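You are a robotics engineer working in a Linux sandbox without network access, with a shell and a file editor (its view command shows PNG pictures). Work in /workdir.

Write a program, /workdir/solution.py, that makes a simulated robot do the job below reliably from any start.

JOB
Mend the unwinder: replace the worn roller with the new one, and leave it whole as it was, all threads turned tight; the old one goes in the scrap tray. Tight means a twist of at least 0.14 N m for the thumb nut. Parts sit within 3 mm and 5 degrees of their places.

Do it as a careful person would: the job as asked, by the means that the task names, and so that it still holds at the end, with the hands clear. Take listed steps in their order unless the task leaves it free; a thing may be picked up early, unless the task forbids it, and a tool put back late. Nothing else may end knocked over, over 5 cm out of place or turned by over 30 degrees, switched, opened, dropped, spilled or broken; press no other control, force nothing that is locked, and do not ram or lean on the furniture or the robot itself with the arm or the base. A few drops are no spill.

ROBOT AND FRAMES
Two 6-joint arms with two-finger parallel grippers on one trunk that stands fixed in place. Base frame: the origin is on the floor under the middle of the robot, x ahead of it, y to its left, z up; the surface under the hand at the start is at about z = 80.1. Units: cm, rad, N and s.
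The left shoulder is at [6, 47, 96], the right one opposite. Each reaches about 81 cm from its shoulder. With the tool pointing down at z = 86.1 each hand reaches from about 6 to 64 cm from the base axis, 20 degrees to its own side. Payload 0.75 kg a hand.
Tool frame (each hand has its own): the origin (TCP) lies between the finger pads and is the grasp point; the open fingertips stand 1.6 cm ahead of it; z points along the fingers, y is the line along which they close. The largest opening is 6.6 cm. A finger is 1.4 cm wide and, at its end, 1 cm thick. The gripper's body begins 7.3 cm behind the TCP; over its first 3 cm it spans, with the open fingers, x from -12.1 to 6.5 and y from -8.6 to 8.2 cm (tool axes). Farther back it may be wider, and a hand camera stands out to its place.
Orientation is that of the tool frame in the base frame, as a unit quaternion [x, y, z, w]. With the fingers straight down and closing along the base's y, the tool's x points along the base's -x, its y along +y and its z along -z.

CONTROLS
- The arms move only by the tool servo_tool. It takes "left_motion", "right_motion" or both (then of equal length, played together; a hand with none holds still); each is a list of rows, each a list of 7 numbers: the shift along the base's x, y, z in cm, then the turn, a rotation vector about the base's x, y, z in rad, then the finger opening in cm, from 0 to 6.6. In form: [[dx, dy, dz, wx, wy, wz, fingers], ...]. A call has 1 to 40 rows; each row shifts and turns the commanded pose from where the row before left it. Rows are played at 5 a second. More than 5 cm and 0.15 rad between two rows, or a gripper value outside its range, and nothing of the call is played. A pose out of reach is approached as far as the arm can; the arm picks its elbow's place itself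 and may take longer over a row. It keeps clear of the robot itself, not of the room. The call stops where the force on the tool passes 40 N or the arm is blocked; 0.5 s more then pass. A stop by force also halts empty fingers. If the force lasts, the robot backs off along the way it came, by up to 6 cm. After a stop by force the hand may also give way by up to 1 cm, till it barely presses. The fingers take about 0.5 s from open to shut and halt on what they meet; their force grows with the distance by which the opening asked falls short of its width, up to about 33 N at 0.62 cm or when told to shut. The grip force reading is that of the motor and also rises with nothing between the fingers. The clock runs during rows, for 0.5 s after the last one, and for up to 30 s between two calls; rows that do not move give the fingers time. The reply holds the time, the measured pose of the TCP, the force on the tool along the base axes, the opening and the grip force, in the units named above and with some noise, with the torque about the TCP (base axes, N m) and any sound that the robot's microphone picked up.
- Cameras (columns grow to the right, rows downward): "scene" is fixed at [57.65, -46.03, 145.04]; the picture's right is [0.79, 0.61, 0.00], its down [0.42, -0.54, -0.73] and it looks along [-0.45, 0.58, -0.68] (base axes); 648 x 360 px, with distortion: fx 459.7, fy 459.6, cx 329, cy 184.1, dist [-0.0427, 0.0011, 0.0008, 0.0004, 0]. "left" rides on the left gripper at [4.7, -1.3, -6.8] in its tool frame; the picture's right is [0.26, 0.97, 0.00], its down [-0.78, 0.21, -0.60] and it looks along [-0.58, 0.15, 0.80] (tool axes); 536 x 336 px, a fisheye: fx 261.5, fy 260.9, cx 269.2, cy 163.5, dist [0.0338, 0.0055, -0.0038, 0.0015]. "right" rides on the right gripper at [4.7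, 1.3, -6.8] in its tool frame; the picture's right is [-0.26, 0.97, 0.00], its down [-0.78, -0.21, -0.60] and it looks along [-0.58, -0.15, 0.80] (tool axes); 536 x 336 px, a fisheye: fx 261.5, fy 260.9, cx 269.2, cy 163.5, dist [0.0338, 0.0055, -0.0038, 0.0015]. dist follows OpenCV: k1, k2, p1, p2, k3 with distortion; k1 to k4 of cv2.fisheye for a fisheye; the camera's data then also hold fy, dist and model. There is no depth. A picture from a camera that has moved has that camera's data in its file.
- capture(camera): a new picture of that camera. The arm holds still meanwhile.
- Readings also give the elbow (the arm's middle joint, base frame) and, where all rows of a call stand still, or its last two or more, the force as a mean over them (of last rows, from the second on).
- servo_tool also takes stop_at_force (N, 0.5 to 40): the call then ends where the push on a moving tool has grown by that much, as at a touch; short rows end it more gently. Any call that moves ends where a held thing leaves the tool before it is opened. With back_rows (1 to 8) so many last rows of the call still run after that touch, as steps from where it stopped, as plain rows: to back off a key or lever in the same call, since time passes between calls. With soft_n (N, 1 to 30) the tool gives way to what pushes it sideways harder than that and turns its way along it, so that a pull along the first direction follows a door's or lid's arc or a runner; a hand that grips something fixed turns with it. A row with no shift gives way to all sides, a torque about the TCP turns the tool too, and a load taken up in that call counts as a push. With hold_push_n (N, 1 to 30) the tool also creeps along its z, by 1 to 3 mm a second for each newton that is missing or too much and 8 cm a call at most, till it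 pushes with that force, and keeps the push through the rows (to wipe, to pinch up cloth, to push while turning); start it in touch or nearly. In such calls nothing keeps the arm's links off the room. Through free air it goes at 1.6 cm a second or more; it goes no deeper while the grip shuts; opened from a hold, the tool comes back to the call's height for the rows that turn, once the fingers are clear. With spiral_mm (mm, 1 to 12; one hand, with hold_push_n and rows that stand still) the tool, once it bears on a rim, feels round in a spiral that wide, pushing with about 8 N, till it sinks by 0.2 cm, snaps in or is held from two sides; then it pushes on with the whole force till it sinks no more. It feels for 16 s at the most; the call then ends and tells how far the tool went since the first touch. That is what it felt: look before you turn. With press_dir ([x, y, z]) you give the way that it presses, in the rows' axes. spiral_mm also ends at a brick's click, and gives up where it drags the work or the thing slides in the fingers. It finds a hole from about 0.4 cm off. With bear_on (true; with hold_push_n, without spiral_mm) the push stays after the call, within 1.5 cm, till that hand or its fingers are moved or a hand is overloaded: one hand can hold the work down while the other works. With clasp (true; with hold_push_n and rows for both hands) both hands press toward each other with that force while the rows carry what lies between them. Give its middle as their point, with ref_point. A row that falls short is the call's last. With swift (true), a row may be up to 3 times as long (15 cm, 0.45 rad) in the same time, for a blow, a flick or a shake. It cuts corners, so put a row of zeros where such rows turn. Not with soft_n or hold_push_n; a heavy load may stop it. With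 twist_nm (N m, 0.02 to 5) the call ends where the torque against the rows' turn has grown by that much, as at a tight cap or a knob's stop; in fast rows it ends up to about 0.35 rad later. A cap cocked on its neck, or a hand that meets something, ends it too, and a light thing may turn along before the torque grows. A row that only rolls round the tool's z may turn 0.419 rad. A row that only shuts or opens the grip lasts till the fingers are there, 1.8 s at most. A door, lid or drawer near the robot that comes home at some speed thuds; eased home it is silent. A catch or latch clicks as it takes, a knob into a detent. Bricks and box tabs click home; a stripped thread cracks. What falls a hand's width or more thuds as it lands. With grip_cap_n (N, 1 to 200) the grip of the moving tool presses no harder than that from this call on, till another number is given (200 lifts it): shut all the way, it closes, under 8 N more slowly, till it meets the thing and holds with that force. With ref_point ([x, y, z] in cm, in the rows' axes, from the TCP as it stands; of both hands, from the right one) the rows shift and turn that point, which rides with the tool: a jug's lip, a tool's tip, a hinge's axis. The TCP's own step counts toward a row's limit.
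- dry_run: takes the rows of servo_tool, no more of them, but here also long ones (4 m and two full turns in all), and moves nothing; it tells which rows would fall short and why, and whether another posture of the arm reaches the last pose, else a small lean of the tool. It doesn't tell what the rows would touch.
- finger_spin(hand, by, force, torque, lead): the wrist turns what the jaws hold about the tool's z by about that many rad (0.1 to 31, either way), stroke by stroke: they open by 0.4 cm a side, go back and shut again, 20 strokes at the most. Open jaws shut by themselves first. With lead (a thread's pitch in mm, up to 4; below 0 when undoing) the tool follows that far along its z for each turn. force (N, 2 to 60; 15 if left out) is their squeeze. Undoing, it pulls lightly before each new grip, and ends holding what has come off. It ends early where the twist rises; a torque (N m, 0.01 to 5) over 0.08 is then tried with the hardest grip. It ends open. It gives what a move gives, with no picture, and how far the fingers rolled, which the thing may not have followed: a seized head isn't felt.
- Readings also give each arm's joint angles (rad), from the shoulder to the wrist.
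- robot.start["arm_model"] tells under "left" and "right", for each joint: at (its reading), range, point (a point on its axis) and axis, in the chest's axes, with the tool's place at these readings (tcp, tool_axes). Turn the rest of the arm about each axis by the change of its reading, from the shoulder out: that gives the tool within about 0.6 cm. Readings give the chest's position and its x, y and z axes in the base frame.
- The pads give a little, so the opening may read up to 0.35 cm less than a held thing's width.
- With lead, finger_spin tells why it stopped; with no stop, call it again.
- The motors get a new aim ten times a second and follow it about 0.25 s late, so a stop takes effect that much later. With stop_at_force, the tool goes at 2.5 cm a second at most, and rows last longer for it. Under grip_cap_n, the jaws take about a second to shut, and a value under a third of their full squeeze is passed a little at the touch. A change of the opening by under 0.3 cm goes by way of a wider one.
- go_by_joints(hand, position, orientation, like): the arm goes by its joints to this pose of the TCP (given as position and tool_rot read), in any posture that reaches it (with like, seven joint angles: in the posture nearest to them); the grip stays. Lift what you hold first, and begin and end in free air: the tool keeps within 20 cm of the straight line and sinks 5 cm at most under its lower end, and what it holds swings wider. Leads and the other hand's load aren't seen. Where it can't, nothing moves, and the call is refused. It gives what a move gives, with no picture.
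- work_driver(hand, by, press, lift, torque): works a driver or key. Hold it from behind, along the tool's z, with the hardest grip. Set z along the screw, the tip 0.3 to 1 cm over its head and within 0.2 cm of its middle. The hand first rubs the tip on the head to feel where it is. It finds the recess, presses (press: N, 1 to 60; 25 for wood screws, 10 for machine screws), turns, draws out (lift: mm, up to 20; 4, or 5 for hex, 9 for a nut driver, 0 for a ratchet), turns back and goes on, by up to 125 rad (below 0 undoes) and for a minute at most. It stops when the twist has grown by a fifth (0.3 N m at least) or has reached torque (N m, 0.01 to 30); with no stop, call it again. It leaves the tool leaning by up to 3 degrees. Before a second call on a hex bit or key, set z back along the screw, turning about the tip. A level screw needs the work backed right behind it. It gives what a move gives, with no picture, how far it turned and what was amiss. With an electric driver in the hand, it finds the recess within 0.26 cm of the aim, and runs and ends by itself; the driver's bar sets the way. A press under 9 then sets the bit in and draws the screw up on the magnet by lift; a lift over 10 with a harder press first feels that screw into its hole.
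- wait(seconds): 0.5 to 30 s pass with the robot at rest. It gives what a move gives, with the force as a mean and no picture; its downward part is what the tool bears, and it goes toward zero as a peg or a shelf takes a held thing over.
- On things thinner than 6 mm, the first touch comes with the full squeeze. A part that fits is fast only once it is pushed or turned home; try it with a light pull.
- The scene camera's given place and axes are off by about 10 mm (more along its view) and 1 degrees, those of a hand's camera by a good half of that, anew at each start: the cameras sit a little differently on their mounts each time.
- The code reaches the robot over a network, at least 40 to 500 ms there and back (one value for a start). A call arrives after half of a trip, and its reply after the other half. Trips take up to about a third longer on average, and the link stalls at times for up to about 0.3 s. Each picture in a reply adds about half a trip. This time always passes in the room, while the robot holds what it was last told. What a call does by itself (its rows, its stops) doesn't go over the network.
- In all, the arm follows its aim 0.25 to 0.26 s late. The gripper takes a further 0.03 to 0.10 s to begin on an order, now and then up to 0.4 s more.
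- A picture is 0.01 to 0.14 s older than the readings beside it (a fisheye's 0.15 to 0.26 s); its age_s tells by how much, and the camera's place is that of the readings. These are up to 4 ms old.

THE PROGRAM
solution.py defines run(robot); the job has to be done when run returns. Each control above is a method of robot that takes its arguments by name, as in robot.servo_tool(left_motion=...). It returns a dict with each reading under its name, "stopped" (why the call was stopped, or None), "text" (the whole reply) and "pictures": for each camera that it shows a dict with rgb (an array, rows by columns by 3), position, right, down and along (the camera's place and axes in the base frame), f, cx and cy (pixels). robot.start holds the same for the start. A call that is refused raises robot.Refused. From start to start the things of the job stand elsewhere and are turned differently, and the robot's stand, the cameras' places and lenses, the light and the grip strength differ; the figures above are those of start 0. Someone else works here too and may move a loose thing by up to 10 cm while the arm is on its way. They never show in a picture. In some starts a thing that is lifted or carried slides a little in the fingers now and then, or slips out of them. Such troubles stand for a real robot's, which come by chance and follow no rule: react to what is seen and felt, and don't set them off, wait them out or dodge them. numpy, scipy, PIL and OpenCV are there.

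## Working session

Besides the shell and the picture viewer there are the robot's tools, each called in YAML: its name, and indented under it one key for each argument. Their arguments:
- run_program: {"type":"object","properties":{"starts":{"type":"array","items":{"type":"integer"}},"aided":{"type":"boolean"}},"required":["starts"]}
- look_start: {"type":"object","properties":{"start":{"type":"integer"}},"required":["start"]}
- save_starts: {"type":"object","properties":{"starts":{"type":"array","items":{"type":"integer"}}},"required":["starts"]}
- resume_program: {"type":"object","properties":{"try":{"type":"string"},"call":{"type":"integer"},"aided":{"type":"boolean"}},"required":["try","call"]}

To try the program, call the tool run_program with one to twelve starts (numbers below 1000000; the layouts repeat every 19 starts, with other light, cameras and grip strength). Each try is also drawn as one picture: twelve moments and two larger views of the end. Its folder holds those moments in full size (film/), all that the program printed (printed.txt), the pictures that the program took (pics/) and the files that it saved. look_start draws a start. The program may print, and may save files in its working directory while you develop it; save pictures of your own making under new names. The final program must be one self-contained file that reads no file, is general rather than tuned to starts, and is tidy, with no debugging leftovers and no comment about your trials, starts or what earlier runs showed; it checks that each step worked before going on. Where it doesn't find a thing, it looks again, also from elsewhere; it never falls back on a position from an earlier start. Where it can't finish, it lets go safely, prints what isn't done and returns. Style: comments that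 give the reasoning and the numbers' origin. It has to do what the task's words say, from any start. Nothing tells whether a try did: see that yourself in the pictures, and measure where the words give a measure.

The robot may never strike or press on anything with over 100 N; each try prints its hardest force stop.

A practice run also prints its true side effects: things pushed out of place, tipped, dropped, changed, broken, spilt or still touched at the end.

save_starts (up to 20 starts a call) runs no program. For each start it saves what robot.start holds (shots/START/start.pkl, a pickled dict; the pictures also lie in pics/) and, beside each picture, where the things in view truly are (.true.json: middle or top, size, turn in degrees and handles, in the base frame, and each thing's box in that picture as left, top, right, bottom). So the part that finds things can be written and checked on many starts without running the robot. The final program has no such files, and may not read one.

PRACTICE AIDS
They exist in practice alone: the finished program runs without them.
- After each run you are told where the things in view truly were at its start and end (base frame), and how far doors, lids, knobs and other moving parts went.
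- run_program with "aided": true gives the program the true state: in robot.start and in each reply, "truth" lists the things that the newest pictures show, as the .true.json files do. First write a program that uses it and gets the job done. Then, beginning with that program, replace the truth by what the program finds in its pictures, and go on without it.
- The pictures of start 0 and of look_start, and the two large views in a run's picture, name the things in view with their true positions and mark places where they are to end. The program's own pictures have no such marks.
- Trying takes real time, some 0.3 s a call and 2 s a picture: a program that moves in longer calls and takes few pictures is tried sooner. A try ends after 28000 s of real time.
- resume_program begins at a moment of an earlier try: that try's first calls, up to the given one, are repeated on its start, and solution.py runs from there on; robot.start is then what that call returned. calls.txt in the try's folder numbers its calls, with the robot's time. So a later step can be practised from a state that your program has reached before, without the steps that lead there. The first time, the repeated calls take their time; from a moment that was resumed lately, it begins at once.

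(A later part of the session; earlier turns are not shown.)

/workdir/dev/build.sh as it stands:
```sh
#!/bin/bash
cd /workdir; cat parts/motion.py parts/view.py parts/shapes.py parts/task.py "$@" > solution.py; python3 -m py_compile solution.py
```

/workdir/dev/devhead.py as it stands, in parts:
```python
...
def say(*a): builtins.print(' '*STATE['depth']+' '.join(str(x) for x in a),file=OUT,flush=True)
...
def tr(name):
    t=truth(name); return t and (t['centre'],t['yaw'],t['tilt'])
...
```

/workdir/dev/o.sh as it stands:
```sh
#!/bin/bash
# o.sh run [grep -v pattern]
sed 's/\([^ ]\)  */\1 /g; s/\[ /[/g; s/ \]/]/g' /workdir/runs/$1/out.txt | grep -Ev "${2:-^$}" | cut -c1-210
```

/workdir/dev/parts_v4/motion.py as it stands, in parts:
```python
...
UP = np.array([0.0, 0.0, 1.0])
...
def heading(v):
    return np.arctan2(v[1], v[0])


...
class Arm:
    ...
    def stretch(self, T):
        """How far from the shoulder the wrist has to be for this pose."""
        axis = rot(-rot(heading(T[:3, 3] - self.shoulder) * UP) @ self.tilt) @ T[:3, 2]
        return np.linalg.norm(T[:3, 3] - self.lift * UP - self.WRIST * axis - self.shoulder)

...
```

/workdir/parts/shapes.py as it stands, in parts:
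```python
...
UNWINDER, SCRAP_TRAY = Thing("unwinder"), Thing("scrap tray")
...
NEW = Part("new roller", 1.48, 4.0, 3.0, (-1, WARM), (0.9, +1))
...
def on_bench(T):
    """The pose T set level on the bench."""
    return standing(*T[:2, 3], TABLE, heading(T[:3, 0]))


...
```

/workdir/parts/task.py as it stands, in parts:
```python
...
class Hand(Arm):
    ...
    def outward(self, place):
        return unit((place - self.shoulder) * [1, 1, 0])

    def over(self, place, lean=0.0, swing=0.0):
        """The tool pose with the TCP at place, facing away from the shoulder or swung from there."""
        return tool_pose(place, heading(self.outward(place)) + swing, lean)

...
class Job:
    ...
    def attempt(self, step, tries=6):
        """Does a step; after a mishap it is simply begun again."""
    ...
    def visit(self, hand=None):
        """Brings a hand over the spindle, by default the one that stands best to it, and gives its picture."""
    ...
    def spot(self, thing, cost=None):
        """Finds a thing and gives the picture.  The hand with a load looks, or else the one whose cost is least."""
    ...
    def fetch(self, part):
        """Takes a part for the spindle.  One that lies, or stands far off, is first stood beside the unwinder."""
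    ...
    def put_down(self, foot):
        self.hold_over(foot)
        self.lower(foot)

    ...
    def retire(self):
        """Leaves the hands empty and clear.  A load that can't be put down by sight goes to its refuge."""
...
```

```bash
cd /workdir; cat > dev/cramp.py <<'EOF'
def main(robot):
    j=Job(robot); j.visit(); j.spot(SCRAP_TRAY,lambda h,p:h.stretch(h.over(p+5*UP))/40)
    for i,along in enumerate((-3.5,0.0,3.0,-5.0,None)):
        say('TRIAL',i,'tray',tr('scrap tray'),'roller',tr('new roller'))
        j.attempt(lambda: j.fetch(NEW)); h=j.hand
        j.spot(SCRAP_TRAY); tray=on_bench(j.poses[SCRAP_TRAY])
        say('PICKED',i,'tray',tr('scrap tray'))
        if along is None: break
        n,d=min([(tray[:3,:2]@n,d) for n,d in (([1,0],4.6),([-1,0],4.6),([0,1],4.0),([0,-1],4.0))],key=lambda a:a[0][0])
        side=np.cross(UP,n); side*=np.sign(side[1])
        foot=tray[:3,3]+n*(d+1.85)+side*along
        sw=heading(-n)-heading(h.outward(foot))
        h.over=lambda place,lean=0,swing=0: Hand.over(h,place,lean,sw)
        try: j.put_down(foot)
        except Trouble as e: say('STAGING',e)
        del h.over
    j.retire()
EOF
dev/build.sh dev/devhead.py dev/cramp.py
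```

```text
(no output)
```

run_program:
  starts: [161,158,159,163]
  aided: true

```text
start 161: the program ran to its end; ended at 432 s after 220 calls; force stops 0; side effects: none; picture: runs/036_start161/film.png
truly, at the start (base frame, cm): new roller middle [25.1, -11.2, 82.0], turned -16.0 degrees; thumb nut middle [29.2, 1.7, 86.8], turned -90.0 degrees; worn roller middle [29.2, 1.7, 84.0], turned -90.0 degrees; scrap tray top [38.0, -9.0, 80.4], turned -90.0 degrees; unwinder middle [31.0, 6.5, 83.7], turned -90.0 degrees; read button middle [48.2, 4.8, 81.4], slid to -0.0 (shut 0.0, open 0.4); scrap tray middle [38.0, -9.0, 81.2], turned -90.0 degrees; reagent reservoir middle [52.0, -8.5, 81.5], turned -94.0 degrees; well plate lid middle [52.0, 38.8, 81.7], turned -93.0 degrees; six-well plate middle [52.0, 38.8, 81.0], turned -93.0 degrees; shaker power switch middle [67.4, 6.8, 86.1], turned to 0.0 degrees (shut 0.0, open 60.0); lab beaker middle [69.5, 16.5, 84.7], turned -90.0 degrees; wash bottle middle [63.5, -12.4, 90.5], turned 110.0 degrees; shaker speed dial middle [67.4, -4.6, 86.1], turned to 0.0 degrees (shut 0.0, open 300.0); twelve-well plate middle [66.8, 29.0, 81.0], turned -89.0 degrees
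truly, at the end (base frame, cm): new roller middle [30.7, -6.9, 82.0], turned -21.0 degrees; thumb nut middle [29.4, 1.7, 86.8], turned -89.0 degrees; worn roller middle [29.3, 1.7, 84.0], turned -89.0 degrees; scrap tray top [40.2, -6.4, 80.4], turned -91.0 degrees; unwinder middle [31.1, 6.6, 83.7], turned -89.0 degrees; scrap tray middle [40.2, -6.4, 81.2], turned -91.0 degrees; read button middle [48.2, 4.8, 81.4], slid to -0.0 (shut 0.0, open 0.4); reagent reservoir middle [52.0, -8.5, 81.5], turned -94.0 degrees
truly, parts that move: read button slides from 0 (shut) to 4 (open) mm: -0 at the start, -0 to -0 on the way, -0 at the end; shaker power switch turns from 0 (shut) to 60 (open) degrees: 0 at the start, 0 to 0 on the way, 0 at the end; shaker speed dial turns from 0 (shut) to 300 (open) degrees: 0 at the start, 0 to 0 on the way, 0 at the end; labeller power switch turns from 0 (shut) to 60 (open) degrees: 60 at the start, 60 to 60 on the way, 60 at the end; shaker platform turns from 0 (shut) to 360 (open) degrees: 0 at the start, 0 to 0 on the way, 0 at the end; shaker eccentric turns from 0 (shut) to 360 (open) degrees: -0 at the start, -0 to -0 on the way, -0 at the end
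a finger is held up beside the new roller; trying again

start 158: the program ran to its end; ended at 375 s after 179 calls; force stops 0; side effects: none; picture: runs/036_start158/film.png
truly, at the start (base frame, cm): new roller middle [31.8, -12.7, 82.0], turned -130.0 degrees; thumb nut middle [34.2, 1.7, 86.8], turned -90.0 degrees; worn roller middle [34.2, 1.7, 84.0], turned -90.0 degrees; scrap tray top [43.0, -9.0, 80.4], turned -90.0 degrees; unwinder middle [36.0, 6.5, 83.7], turned -90.0 degrees; read button middle [53.2, 4.8, 81.4], slid to -0.0 (shut 0.0, open 0.4); scrap tray middle [43.0, -9.0, 81.2], turned -90.0 degrees; reagent reservoir middle [57.0, -8.5, 81.5], turned -94.0 degrees; shaker power switch middle [72.4, 6.8, 86.1], turned to 0.0 degrees (shut 0.0, open 60.0); wash bottle middle [68.5, -12.4, 90.5], turned 110.0 degrees; well plate lid middle [57.0, 38.8, 81.7], turned -93.0 degrees; six-well plate middle [57.0, 38.8, 81.0], turned -93.0 degrees; shaker speed dial middle [72.4, -4.6, 86.1], turned to 0.0 degrees (shut 0.0, open 300.0)
truly, at the end (base frame, cm): new roller middle [33.5, -7.0, 82.0], turned 113.0 degrees; thumb nut middle [34.2, 1.7, 86.8], turned -90.0 degrees; worn roller middle [34.2, 1.7, 84.0], turned -90.0 degrees; scrap tray top [43.0, -8.8, 80.4], turned -92.0 degrees; unwinder middle [36.0, 6.5, 83.7], turned -90.0 degrees; scrap tray middle [43.0, -8.8, 81.2], turned -92.0 degrees; well plate lid middle [57.0, 38.8, 81.7], turned -93.0 degrees; six-well plate middle [57.0, 38.8, 81.0], turned -93.0 degrees; labeller power switch middle [57.8, 49.9, 83.9], turned to 60.0 degrees (shut 0.0, open 60.0)
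truly, parts that move: read button slides from 0 (shut) to 4 (open) mm: -0 at the start, -0 to -0 on the way, -0 at the end; shaker power switch turns from 0 (shut) to 60 (open) degrees: 0 at the start, 0 to 0 on the way, 0 at the end; shaker speed dial turns from 0 (shut) to 300 (open) degrees: 0 at the start, 0 to 0 on the way, 0 at the end; labeller power switch turns from 0 (shut) to 60 (open) degrees: 60 at the start, 60 to 60 on the way, 60 at the end; shaker platform turns from 0 (shut) to 360 (open) degrees: 0 at the start, 0 to 0 on the way, 0 at the end

start 159: the program ran to its end; ended at 417 s after 202 calls; force stops 0; side effects: none; picture: runs/036_start159/film.png
truly, at the start (base frame, cm): new roller middle [34.1, -16.2, 82.0], turned -134.0 degrees; thumb nut middle [34.2, -8.3, 86.8], turned -90.0 degrees; worn roller middle [34.2, -8.3, 84.0], turned -90.0 degrees; scrap tray top [43.0, -19.0, 80.4], turned -90.0 degrees; unwinder middle [36.0, -3.5, 83.7], turned -90.0 degrees; read button middle [53.2, -5.2, 81.4], slid to -0.0 (shut 0.0, open 0.4); scrap tray middle [43.0, -19.0, 81.2], turned -90.0 degrees; well plate lid middle [57.0, 28.8, 81.7], turned -93.0 degrees; six-well plate middle [57.0, 28.8, 81.0], turned -93.0 degrees; reagent reservoir middle [57.0, -18.5, 81.5], turned -94.0 degrees
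truly, at the end (base frame, cm): new roller middle [35.5, -16.9, 82.0], turned -136.0 degrees; thumb nut middle [34.2, -8.3, 86.8], turned -90.0 degrees; worn roller middle [34.2, -8.3, 84.0], turned -90.0 degrees; scrap tray top [46.9, -16.2, 80.4], turned -91.0 degrees; scrap tray middle [46.9, -16.2, 81.2], turned -91.0 degrees; unwinder middle [36.0, -3.5, 83.7], turned -90.0 degrees; well plate lid middle [57.0, 28.8, 81.7], turned -93.0 degrees; labeller power switch middle [57.8, 39.9, 83.9], turned to 60.0 degrees (shut 0.0, open 60.0); six-well plate middle [57.0, 28.8, 81.0], turned -93.0 degrees; reagent reservoir middle [57.0, -18.5, 81.5], turned -94.0 degrees
truly, parts that move: read button slides from 0 (shut) to 4 (open) mm: -0 at the start, -0 to -0 on the way, -0 at the end; labeller power switch turns from 0 (shut) to 60 (open) degrees: 60 at the start, 60 to 60 on the way, 60 at the end; shaker power switch turns from 0 (shut) to 60 (open) degrees: 0 at the start, 0 to 0 on the way, 0 at the end; shaker speed dial turns from 0 (shut) to 300 (open) degrees: 0 at the start, 0 to 0 on the way, 0 at the end; shaker platform turns from 0 (shut) to 360 (open) degrees: 0 at the start, 0 to 0 on the way, 0 at the end

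start 163: the program ran to its end; ended at 422 s after 194 calls; force stops 1, the hardest at 40 N; side effects: none; picture: runs/036_start163/film.png
truly, at the start (base frame, cm): new roller middle [23.1, -6.3, 82.0], turned 100.0 degrees; thumb nut middle [29.2, 1.7, 86.8], turned -90.0 degrees; worn roller middle [29.2, 1.7, 84.0], turned -90.0 degrees; scrap tray top [33.7, -9.5, 80.4], turned 71.0 degrees; unwinder middle [31.0, 6.5, 83.7], turned -90.0 degrees; scrap tray middle [33.7, -9.5, 81.2], turned 71.0 degrees; read button middle [48.2, 4.8, 81.4], slid to -0.0 (shut 0.0, open 0.4); reagent reservoir middle [52.0, -8.5, 81.5], turned -94.0 degrees; wash bottle middle [63.5, -12.4, 90.5], turned 110.0 degrees; well plate lid middle [52.0, 38.8, 81.7], turned -93.0 degrees; six-well plate middle [52.0, 38.8, 81.0], turned -93.0 degrees; shaker power switch middle [67.4, 6.8, 86.1], turned to 0.0 degrees (shut 0.0, open 60.0); lab beaker middle [69.5, 16.5, 84.7], turned -90.0 degrees; shaker speed dial middle [67.4, -4.6, 86.1], turned to 0.0 degrees (shut 0.0, open 300.0); twelve-well plate middle [66.8, 29.0, 81.0], turned -89.0 degrees
truly, at the end (base frame, cm): new roller middle [27.1, -5.3, 82.0], turned -45.0 degrees; thumb nut middle [29.3, 1.8, 86.8], turned -90.0 degrees; worn roller middle [29.3, 1.8, 84.0], turned -90.0 degrees; scrap tray top [34.9, -8.2, 80.4], turned 70.0 degrees; unwinder middle [31.1, 6.6, 83.7], turned -90.0 degrees; scrap tray middle [34.9, -8.2, 81.2], turned 70.0 degrees; well plate lid middle [52.0, 38.8, 81.7], turned -93.0 degrees; six-well plate middle [52.0, 38.8, 81.0], turned -93.0 degrees; read button middle [48.2, 4.8, 81.4], slid to -0.0 (shut 0.0, open 0.4); reagent reservoir middle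 [52.0, -8.5, 81.5], turned -94.0 degrees
truly, parts that move: read button slides from 0 (shut) to 4 (open) mm: -0 at the start, -0 to -0 on the way, -0 at the end; shaker power switch turns from 0 (shut) to 60 (open) degrees: 0 at the start, 0 to 0 on the way, 0 at the end; shaker speed dial turns from 0 (shut) to 300 (open) degrees: 0 at the start, 0 to 0 on the way, 0 at the end; labeller power switch turns from 0 (shut) to 60 (open) degrees: 60 at the start, 60 to 60 on the way, 60 at the end
```

```bash
cd /workdir; for r in runs/036_*; do echo == $r; dev/o.sh ${r##*/} | grep -E 'TRIAL|PICKED|STAGING|stance|rooms|PRINT|!!|Trace|Error|END' | sed 's/^ *//' | cut -c1-120 | awk '/TRIAL/{printf "\n"} {printf "%s | ", $0}' | sed 's/new roller//g; s/up True axis [-0-9]*//g'; echo; dev/o.sh ${r##*/} | grep short | awk '{printf "%s ",$2}'; echo; done
```

```text
== runs/036_start158

TRIAL 0 tray ([43.0, -9.0, 81.2], -90.0, 0) roller ([31.8, -12.7, 82.0], -130.0, 0) | stance r  lean 0.0 swing -0.0  | rooms [4.86, 3.32] | PICKED 0 tray ([43.0, -9.0, 81.2], -90.0, 0) | 
TRIAL 1 tray ([43.0, -9.0, 81.2], -90.0, 0) roller ([36.9, -12.6, 82.0], 175.0, 0) | stance r  lean 0.0 swing -0.15  | rooms [1.36, 1.36] | PICKED 1 tray ([43.0, -8.8, 81.2], -92.0, 0) | 
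TRIAL 2 tray ([43.0, -8.8, 81.2], -92.0, 0) roller ([37.1, -8.5, 82.0], 132.0, 0) | stance r  lean 0.0 swing -0.75  | rooms [1.53, 1.53] | PICKED 2 tray ([43.0, -8.8, 81.2], -92.0, 0) | 
TRIAL 3 tray ([43.0, -8.8, 81.2], -92.0, 0) roller ([37.1, -5.8, 82.0], 120.0, 0) | stance r  lean 0.0 swing -0.75  | rooms [1.46, 1.11] | PICKED 3 tray ([43.0, -8.8, 81.2], -92.0, 0) | 
TRIAL 4 tray ([43.0, -8.8, 81.2], -92.0, 0) roller ([36.6, -13.7, 82.0], 105.0, 0) | stance r  lean 0.0 swing -0.0  | rooms [2.38, 2.11] | PICKED 4 tray ([43.0, -8.8, 81.2], -92.0, 0) | END 179 374.9 {'thumb nut': ([34.2, 1.7, 86.8], -90.0, 0), '': ([33.5, -7.0, 82.0], 113.0, 0), 'worn roller':  | 
-0.14 -0.07 0.06 -0.36 -0.18 
== runs/036_start159

TRIAL 0 tray ([43.0, -19.0, 81.2], -90.0, 0) roller ([34.1, -16.2, 82.0], -134.0, 0) | stance r  lean 0.0 swing -0.0  | rooms [2.48, 2.27] | PICKED 0 tray ([43.0, -19.0, 81.2], -90.0, 0) | STAGING something is in the way of the  | 
TRIAL 1 tray ([44.0, -18.4, 81.2], -90.0, 0) roller ([38.3, -22.1, 84.2], -180.0, 7) | stance r  lean 0.0 swing -0.0  | rooms [3.59, 3.59] | PICKED 1 tray ([44.0, -18.4, 81.2], -90.0, 0) | STAGING something is in the way of the  | 
TRIAL 2 tray ([44.9, -17.7, 81.2], -90.0, 0) roller ([39.3, -18.0, 84.3], -179.0, 4) | stance r  lean 0.0 swing -0.0  | rooms [3.96, 3.18] | PICKED 2 tray ([44.9, -17.7, 81.2], -90.0, 0) | STAGING something is in the way of the  | 
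TRIAL 3 tray ([45.7, -17.1, 81.2], -91.0, 0) roller ([40.0, -14.4, 84.2], -180.0, 7) | stance r  lean 0.0 swing -0.0  | rooms [4.21, 3.29] | PICKED 3 tray ([45.8, -17.1, 81.2], -91.0, 0) | STAGING something is in the way of the  | 
TRIAL 4 tray ([46.9, -16.3, 81.2], -91.0, 0) roller ([41.3, -21.5, 84.2], 179.0, 5) | stance r  lean 0.0 swing -0.0  | rooms [3.69, 2.58] | PICKED 4 tray ([46.9, -16.2, 81.2], -91.0, 0) | END 202 417.0 {'thumb nut': ([34.2, -8.3, 86.8], -90.0, 0), '': ([35.5, -16.9, 82.0], -136.0, 0), 'worn roller | 
-0.11 -0.17 -0.11 -0.12 -0.15 
== runs/036_start161

TRIAL 0 tray ([38.0, -9.0, 81.2], -90.0, 0) roller ([25.1, -11.2, 82.0], -16.0, 0) | stance r  lean 0.0 swing -0.0  | rooms [6.41, 2.92] | PICKED 0 tray ([38.0, -9.0, 81.2], -90.0, 0) | STAGING something is in the way of the  | 
TRIAL 1 tray ([38.7, -8.2, 81.2], -90.0, 0) roller ([33.2, -11.8, 84.3], -76.0, 4) | stance r  lean 0.0 swing -0.0  | rooms [2.88, 2.88] | PICKED 1 tray ([38.7, -8.2, 81.2], -90.0, 0) | STAGING something is in the way of the  | 
TRIAL 2 tray ([39.4, -7.3, 81.2], -91.0, 0) roller ([33.8, -7.5, 84.3], -77.0, 3) | stance r  lean 0.0 swing -0.0  | rooms [3.34, 3.01] | PICKED 2 tray ([39.4, -7.3, 81.2], -91.0, 0) | 
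TRIAL 3 tray ([39.4, -7.3, 81.2], -91.0, 0) roller ([33.8, -4.4, 82.0], -77.0, 0) | stance r  lean 0.0 swing -1.5  | rooms [0.66, 0.66] | PRINT a finger is held up beside the ; trying again | stance r  lean 0.0 swing -0.75  | rooms [0.73, 0.0] | PICKED 3 tray ([39.4, -7.3, 81.2], -91.0, 0) | STAGING something is in the way of the  | 
TRIAL 4 tray ([40.2, -6.4, 81.2], -91.0, 0) roller ([34.5, -11.4, 84.3], -91.0, 3) | stance r  lean 0.0 swing -0.0  | rooms [1.73, 1.73] | PICKED 4 tray ([40.2, -6.4, 81.2], -91.0, 0) | END 220 431.9 {'thumb nut': ([29.4, 1.7, 86.8], -89.0, 0), '': ([30.7, -6.9, 82.0], -21.0, 0), 'worn roller':  | 
-0.17 -0.27 -0.16 1.48 -0.28 -0.14 
== runs/036_start163

TRIAL 0 tray ([33.7, -9.5, 81.2], 71.0, 0) roller ([23.1, -6.3, 82.0], 100.0, 0) | stance r  lean 0.0 swing -0.45  | rooms [4.45, 1.34] | PICKED 0 tray ([33.7, -9.5, 81.2], 71.0, 0) | STAGING something is in the way of the  | 
TRIAL 1 tray ([34.2, -9.0, 81.2], 70.0, 0) roller ([27.7, -10.3, 84.2], 38.0, 8) | stance r  lean 0.0 swing -0.0  | rooms [1.39, 1.39] | PICKED 1 tray ([34.2, -9.0, 81.2], 70.0, 0) | 
TRIAL 2 tray ([34.3, -9.0, 81.2], 70.0, 0) roller ([28.8, -7.3, 82.0], 38.0, 0) | stance r  lean 0.0 swing -1.35  | rooms [1.48, 1.48] | PICKED 2 tray ([34.3, -9.0, 81.2], 70.0, 0) | 
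TRIAL 3 tray ([34.3, -9.0, 81.2], 70.0, 0) roller ([29.8, -4.5, 82.0], 38.0, 0) | stance r  lean 0.0 swing 1.5  | rooms [0.99, 0.99] | PICKED 3 tray ([34.3, -9.0, 81.2], 70.0, 0) | !! call 142 stopped: stopped in row 12 (right hand): the force on the tool passed its limit at 40 N (the readings are fr | STAGING the right hand was stopped: stopped in row 12 (right hand): the force on the tool passed its limit at 40 N (the  | 
TRIAL 4 tray ([34.9, -8.2, 81.2], 70.0, 0) roller ([28.0, -11.2, 84.3], -127.0, 3) | stance r  lean 0.0 swing -0.0  | rooms [1.57, 1.57] | PICKED 4 tray ([34.9, -8.2, 81.2], 70.0, 0) | END 194 421.6 {'thumb nut': ([29.3, 1.8, 86.8], -90.0, 0), '': ([27.1, -5.3, 82.0], -45.0, 0), 'worn roller':  | 
-0.15 -0.15 -0.1 -0.3 -0.16 
```

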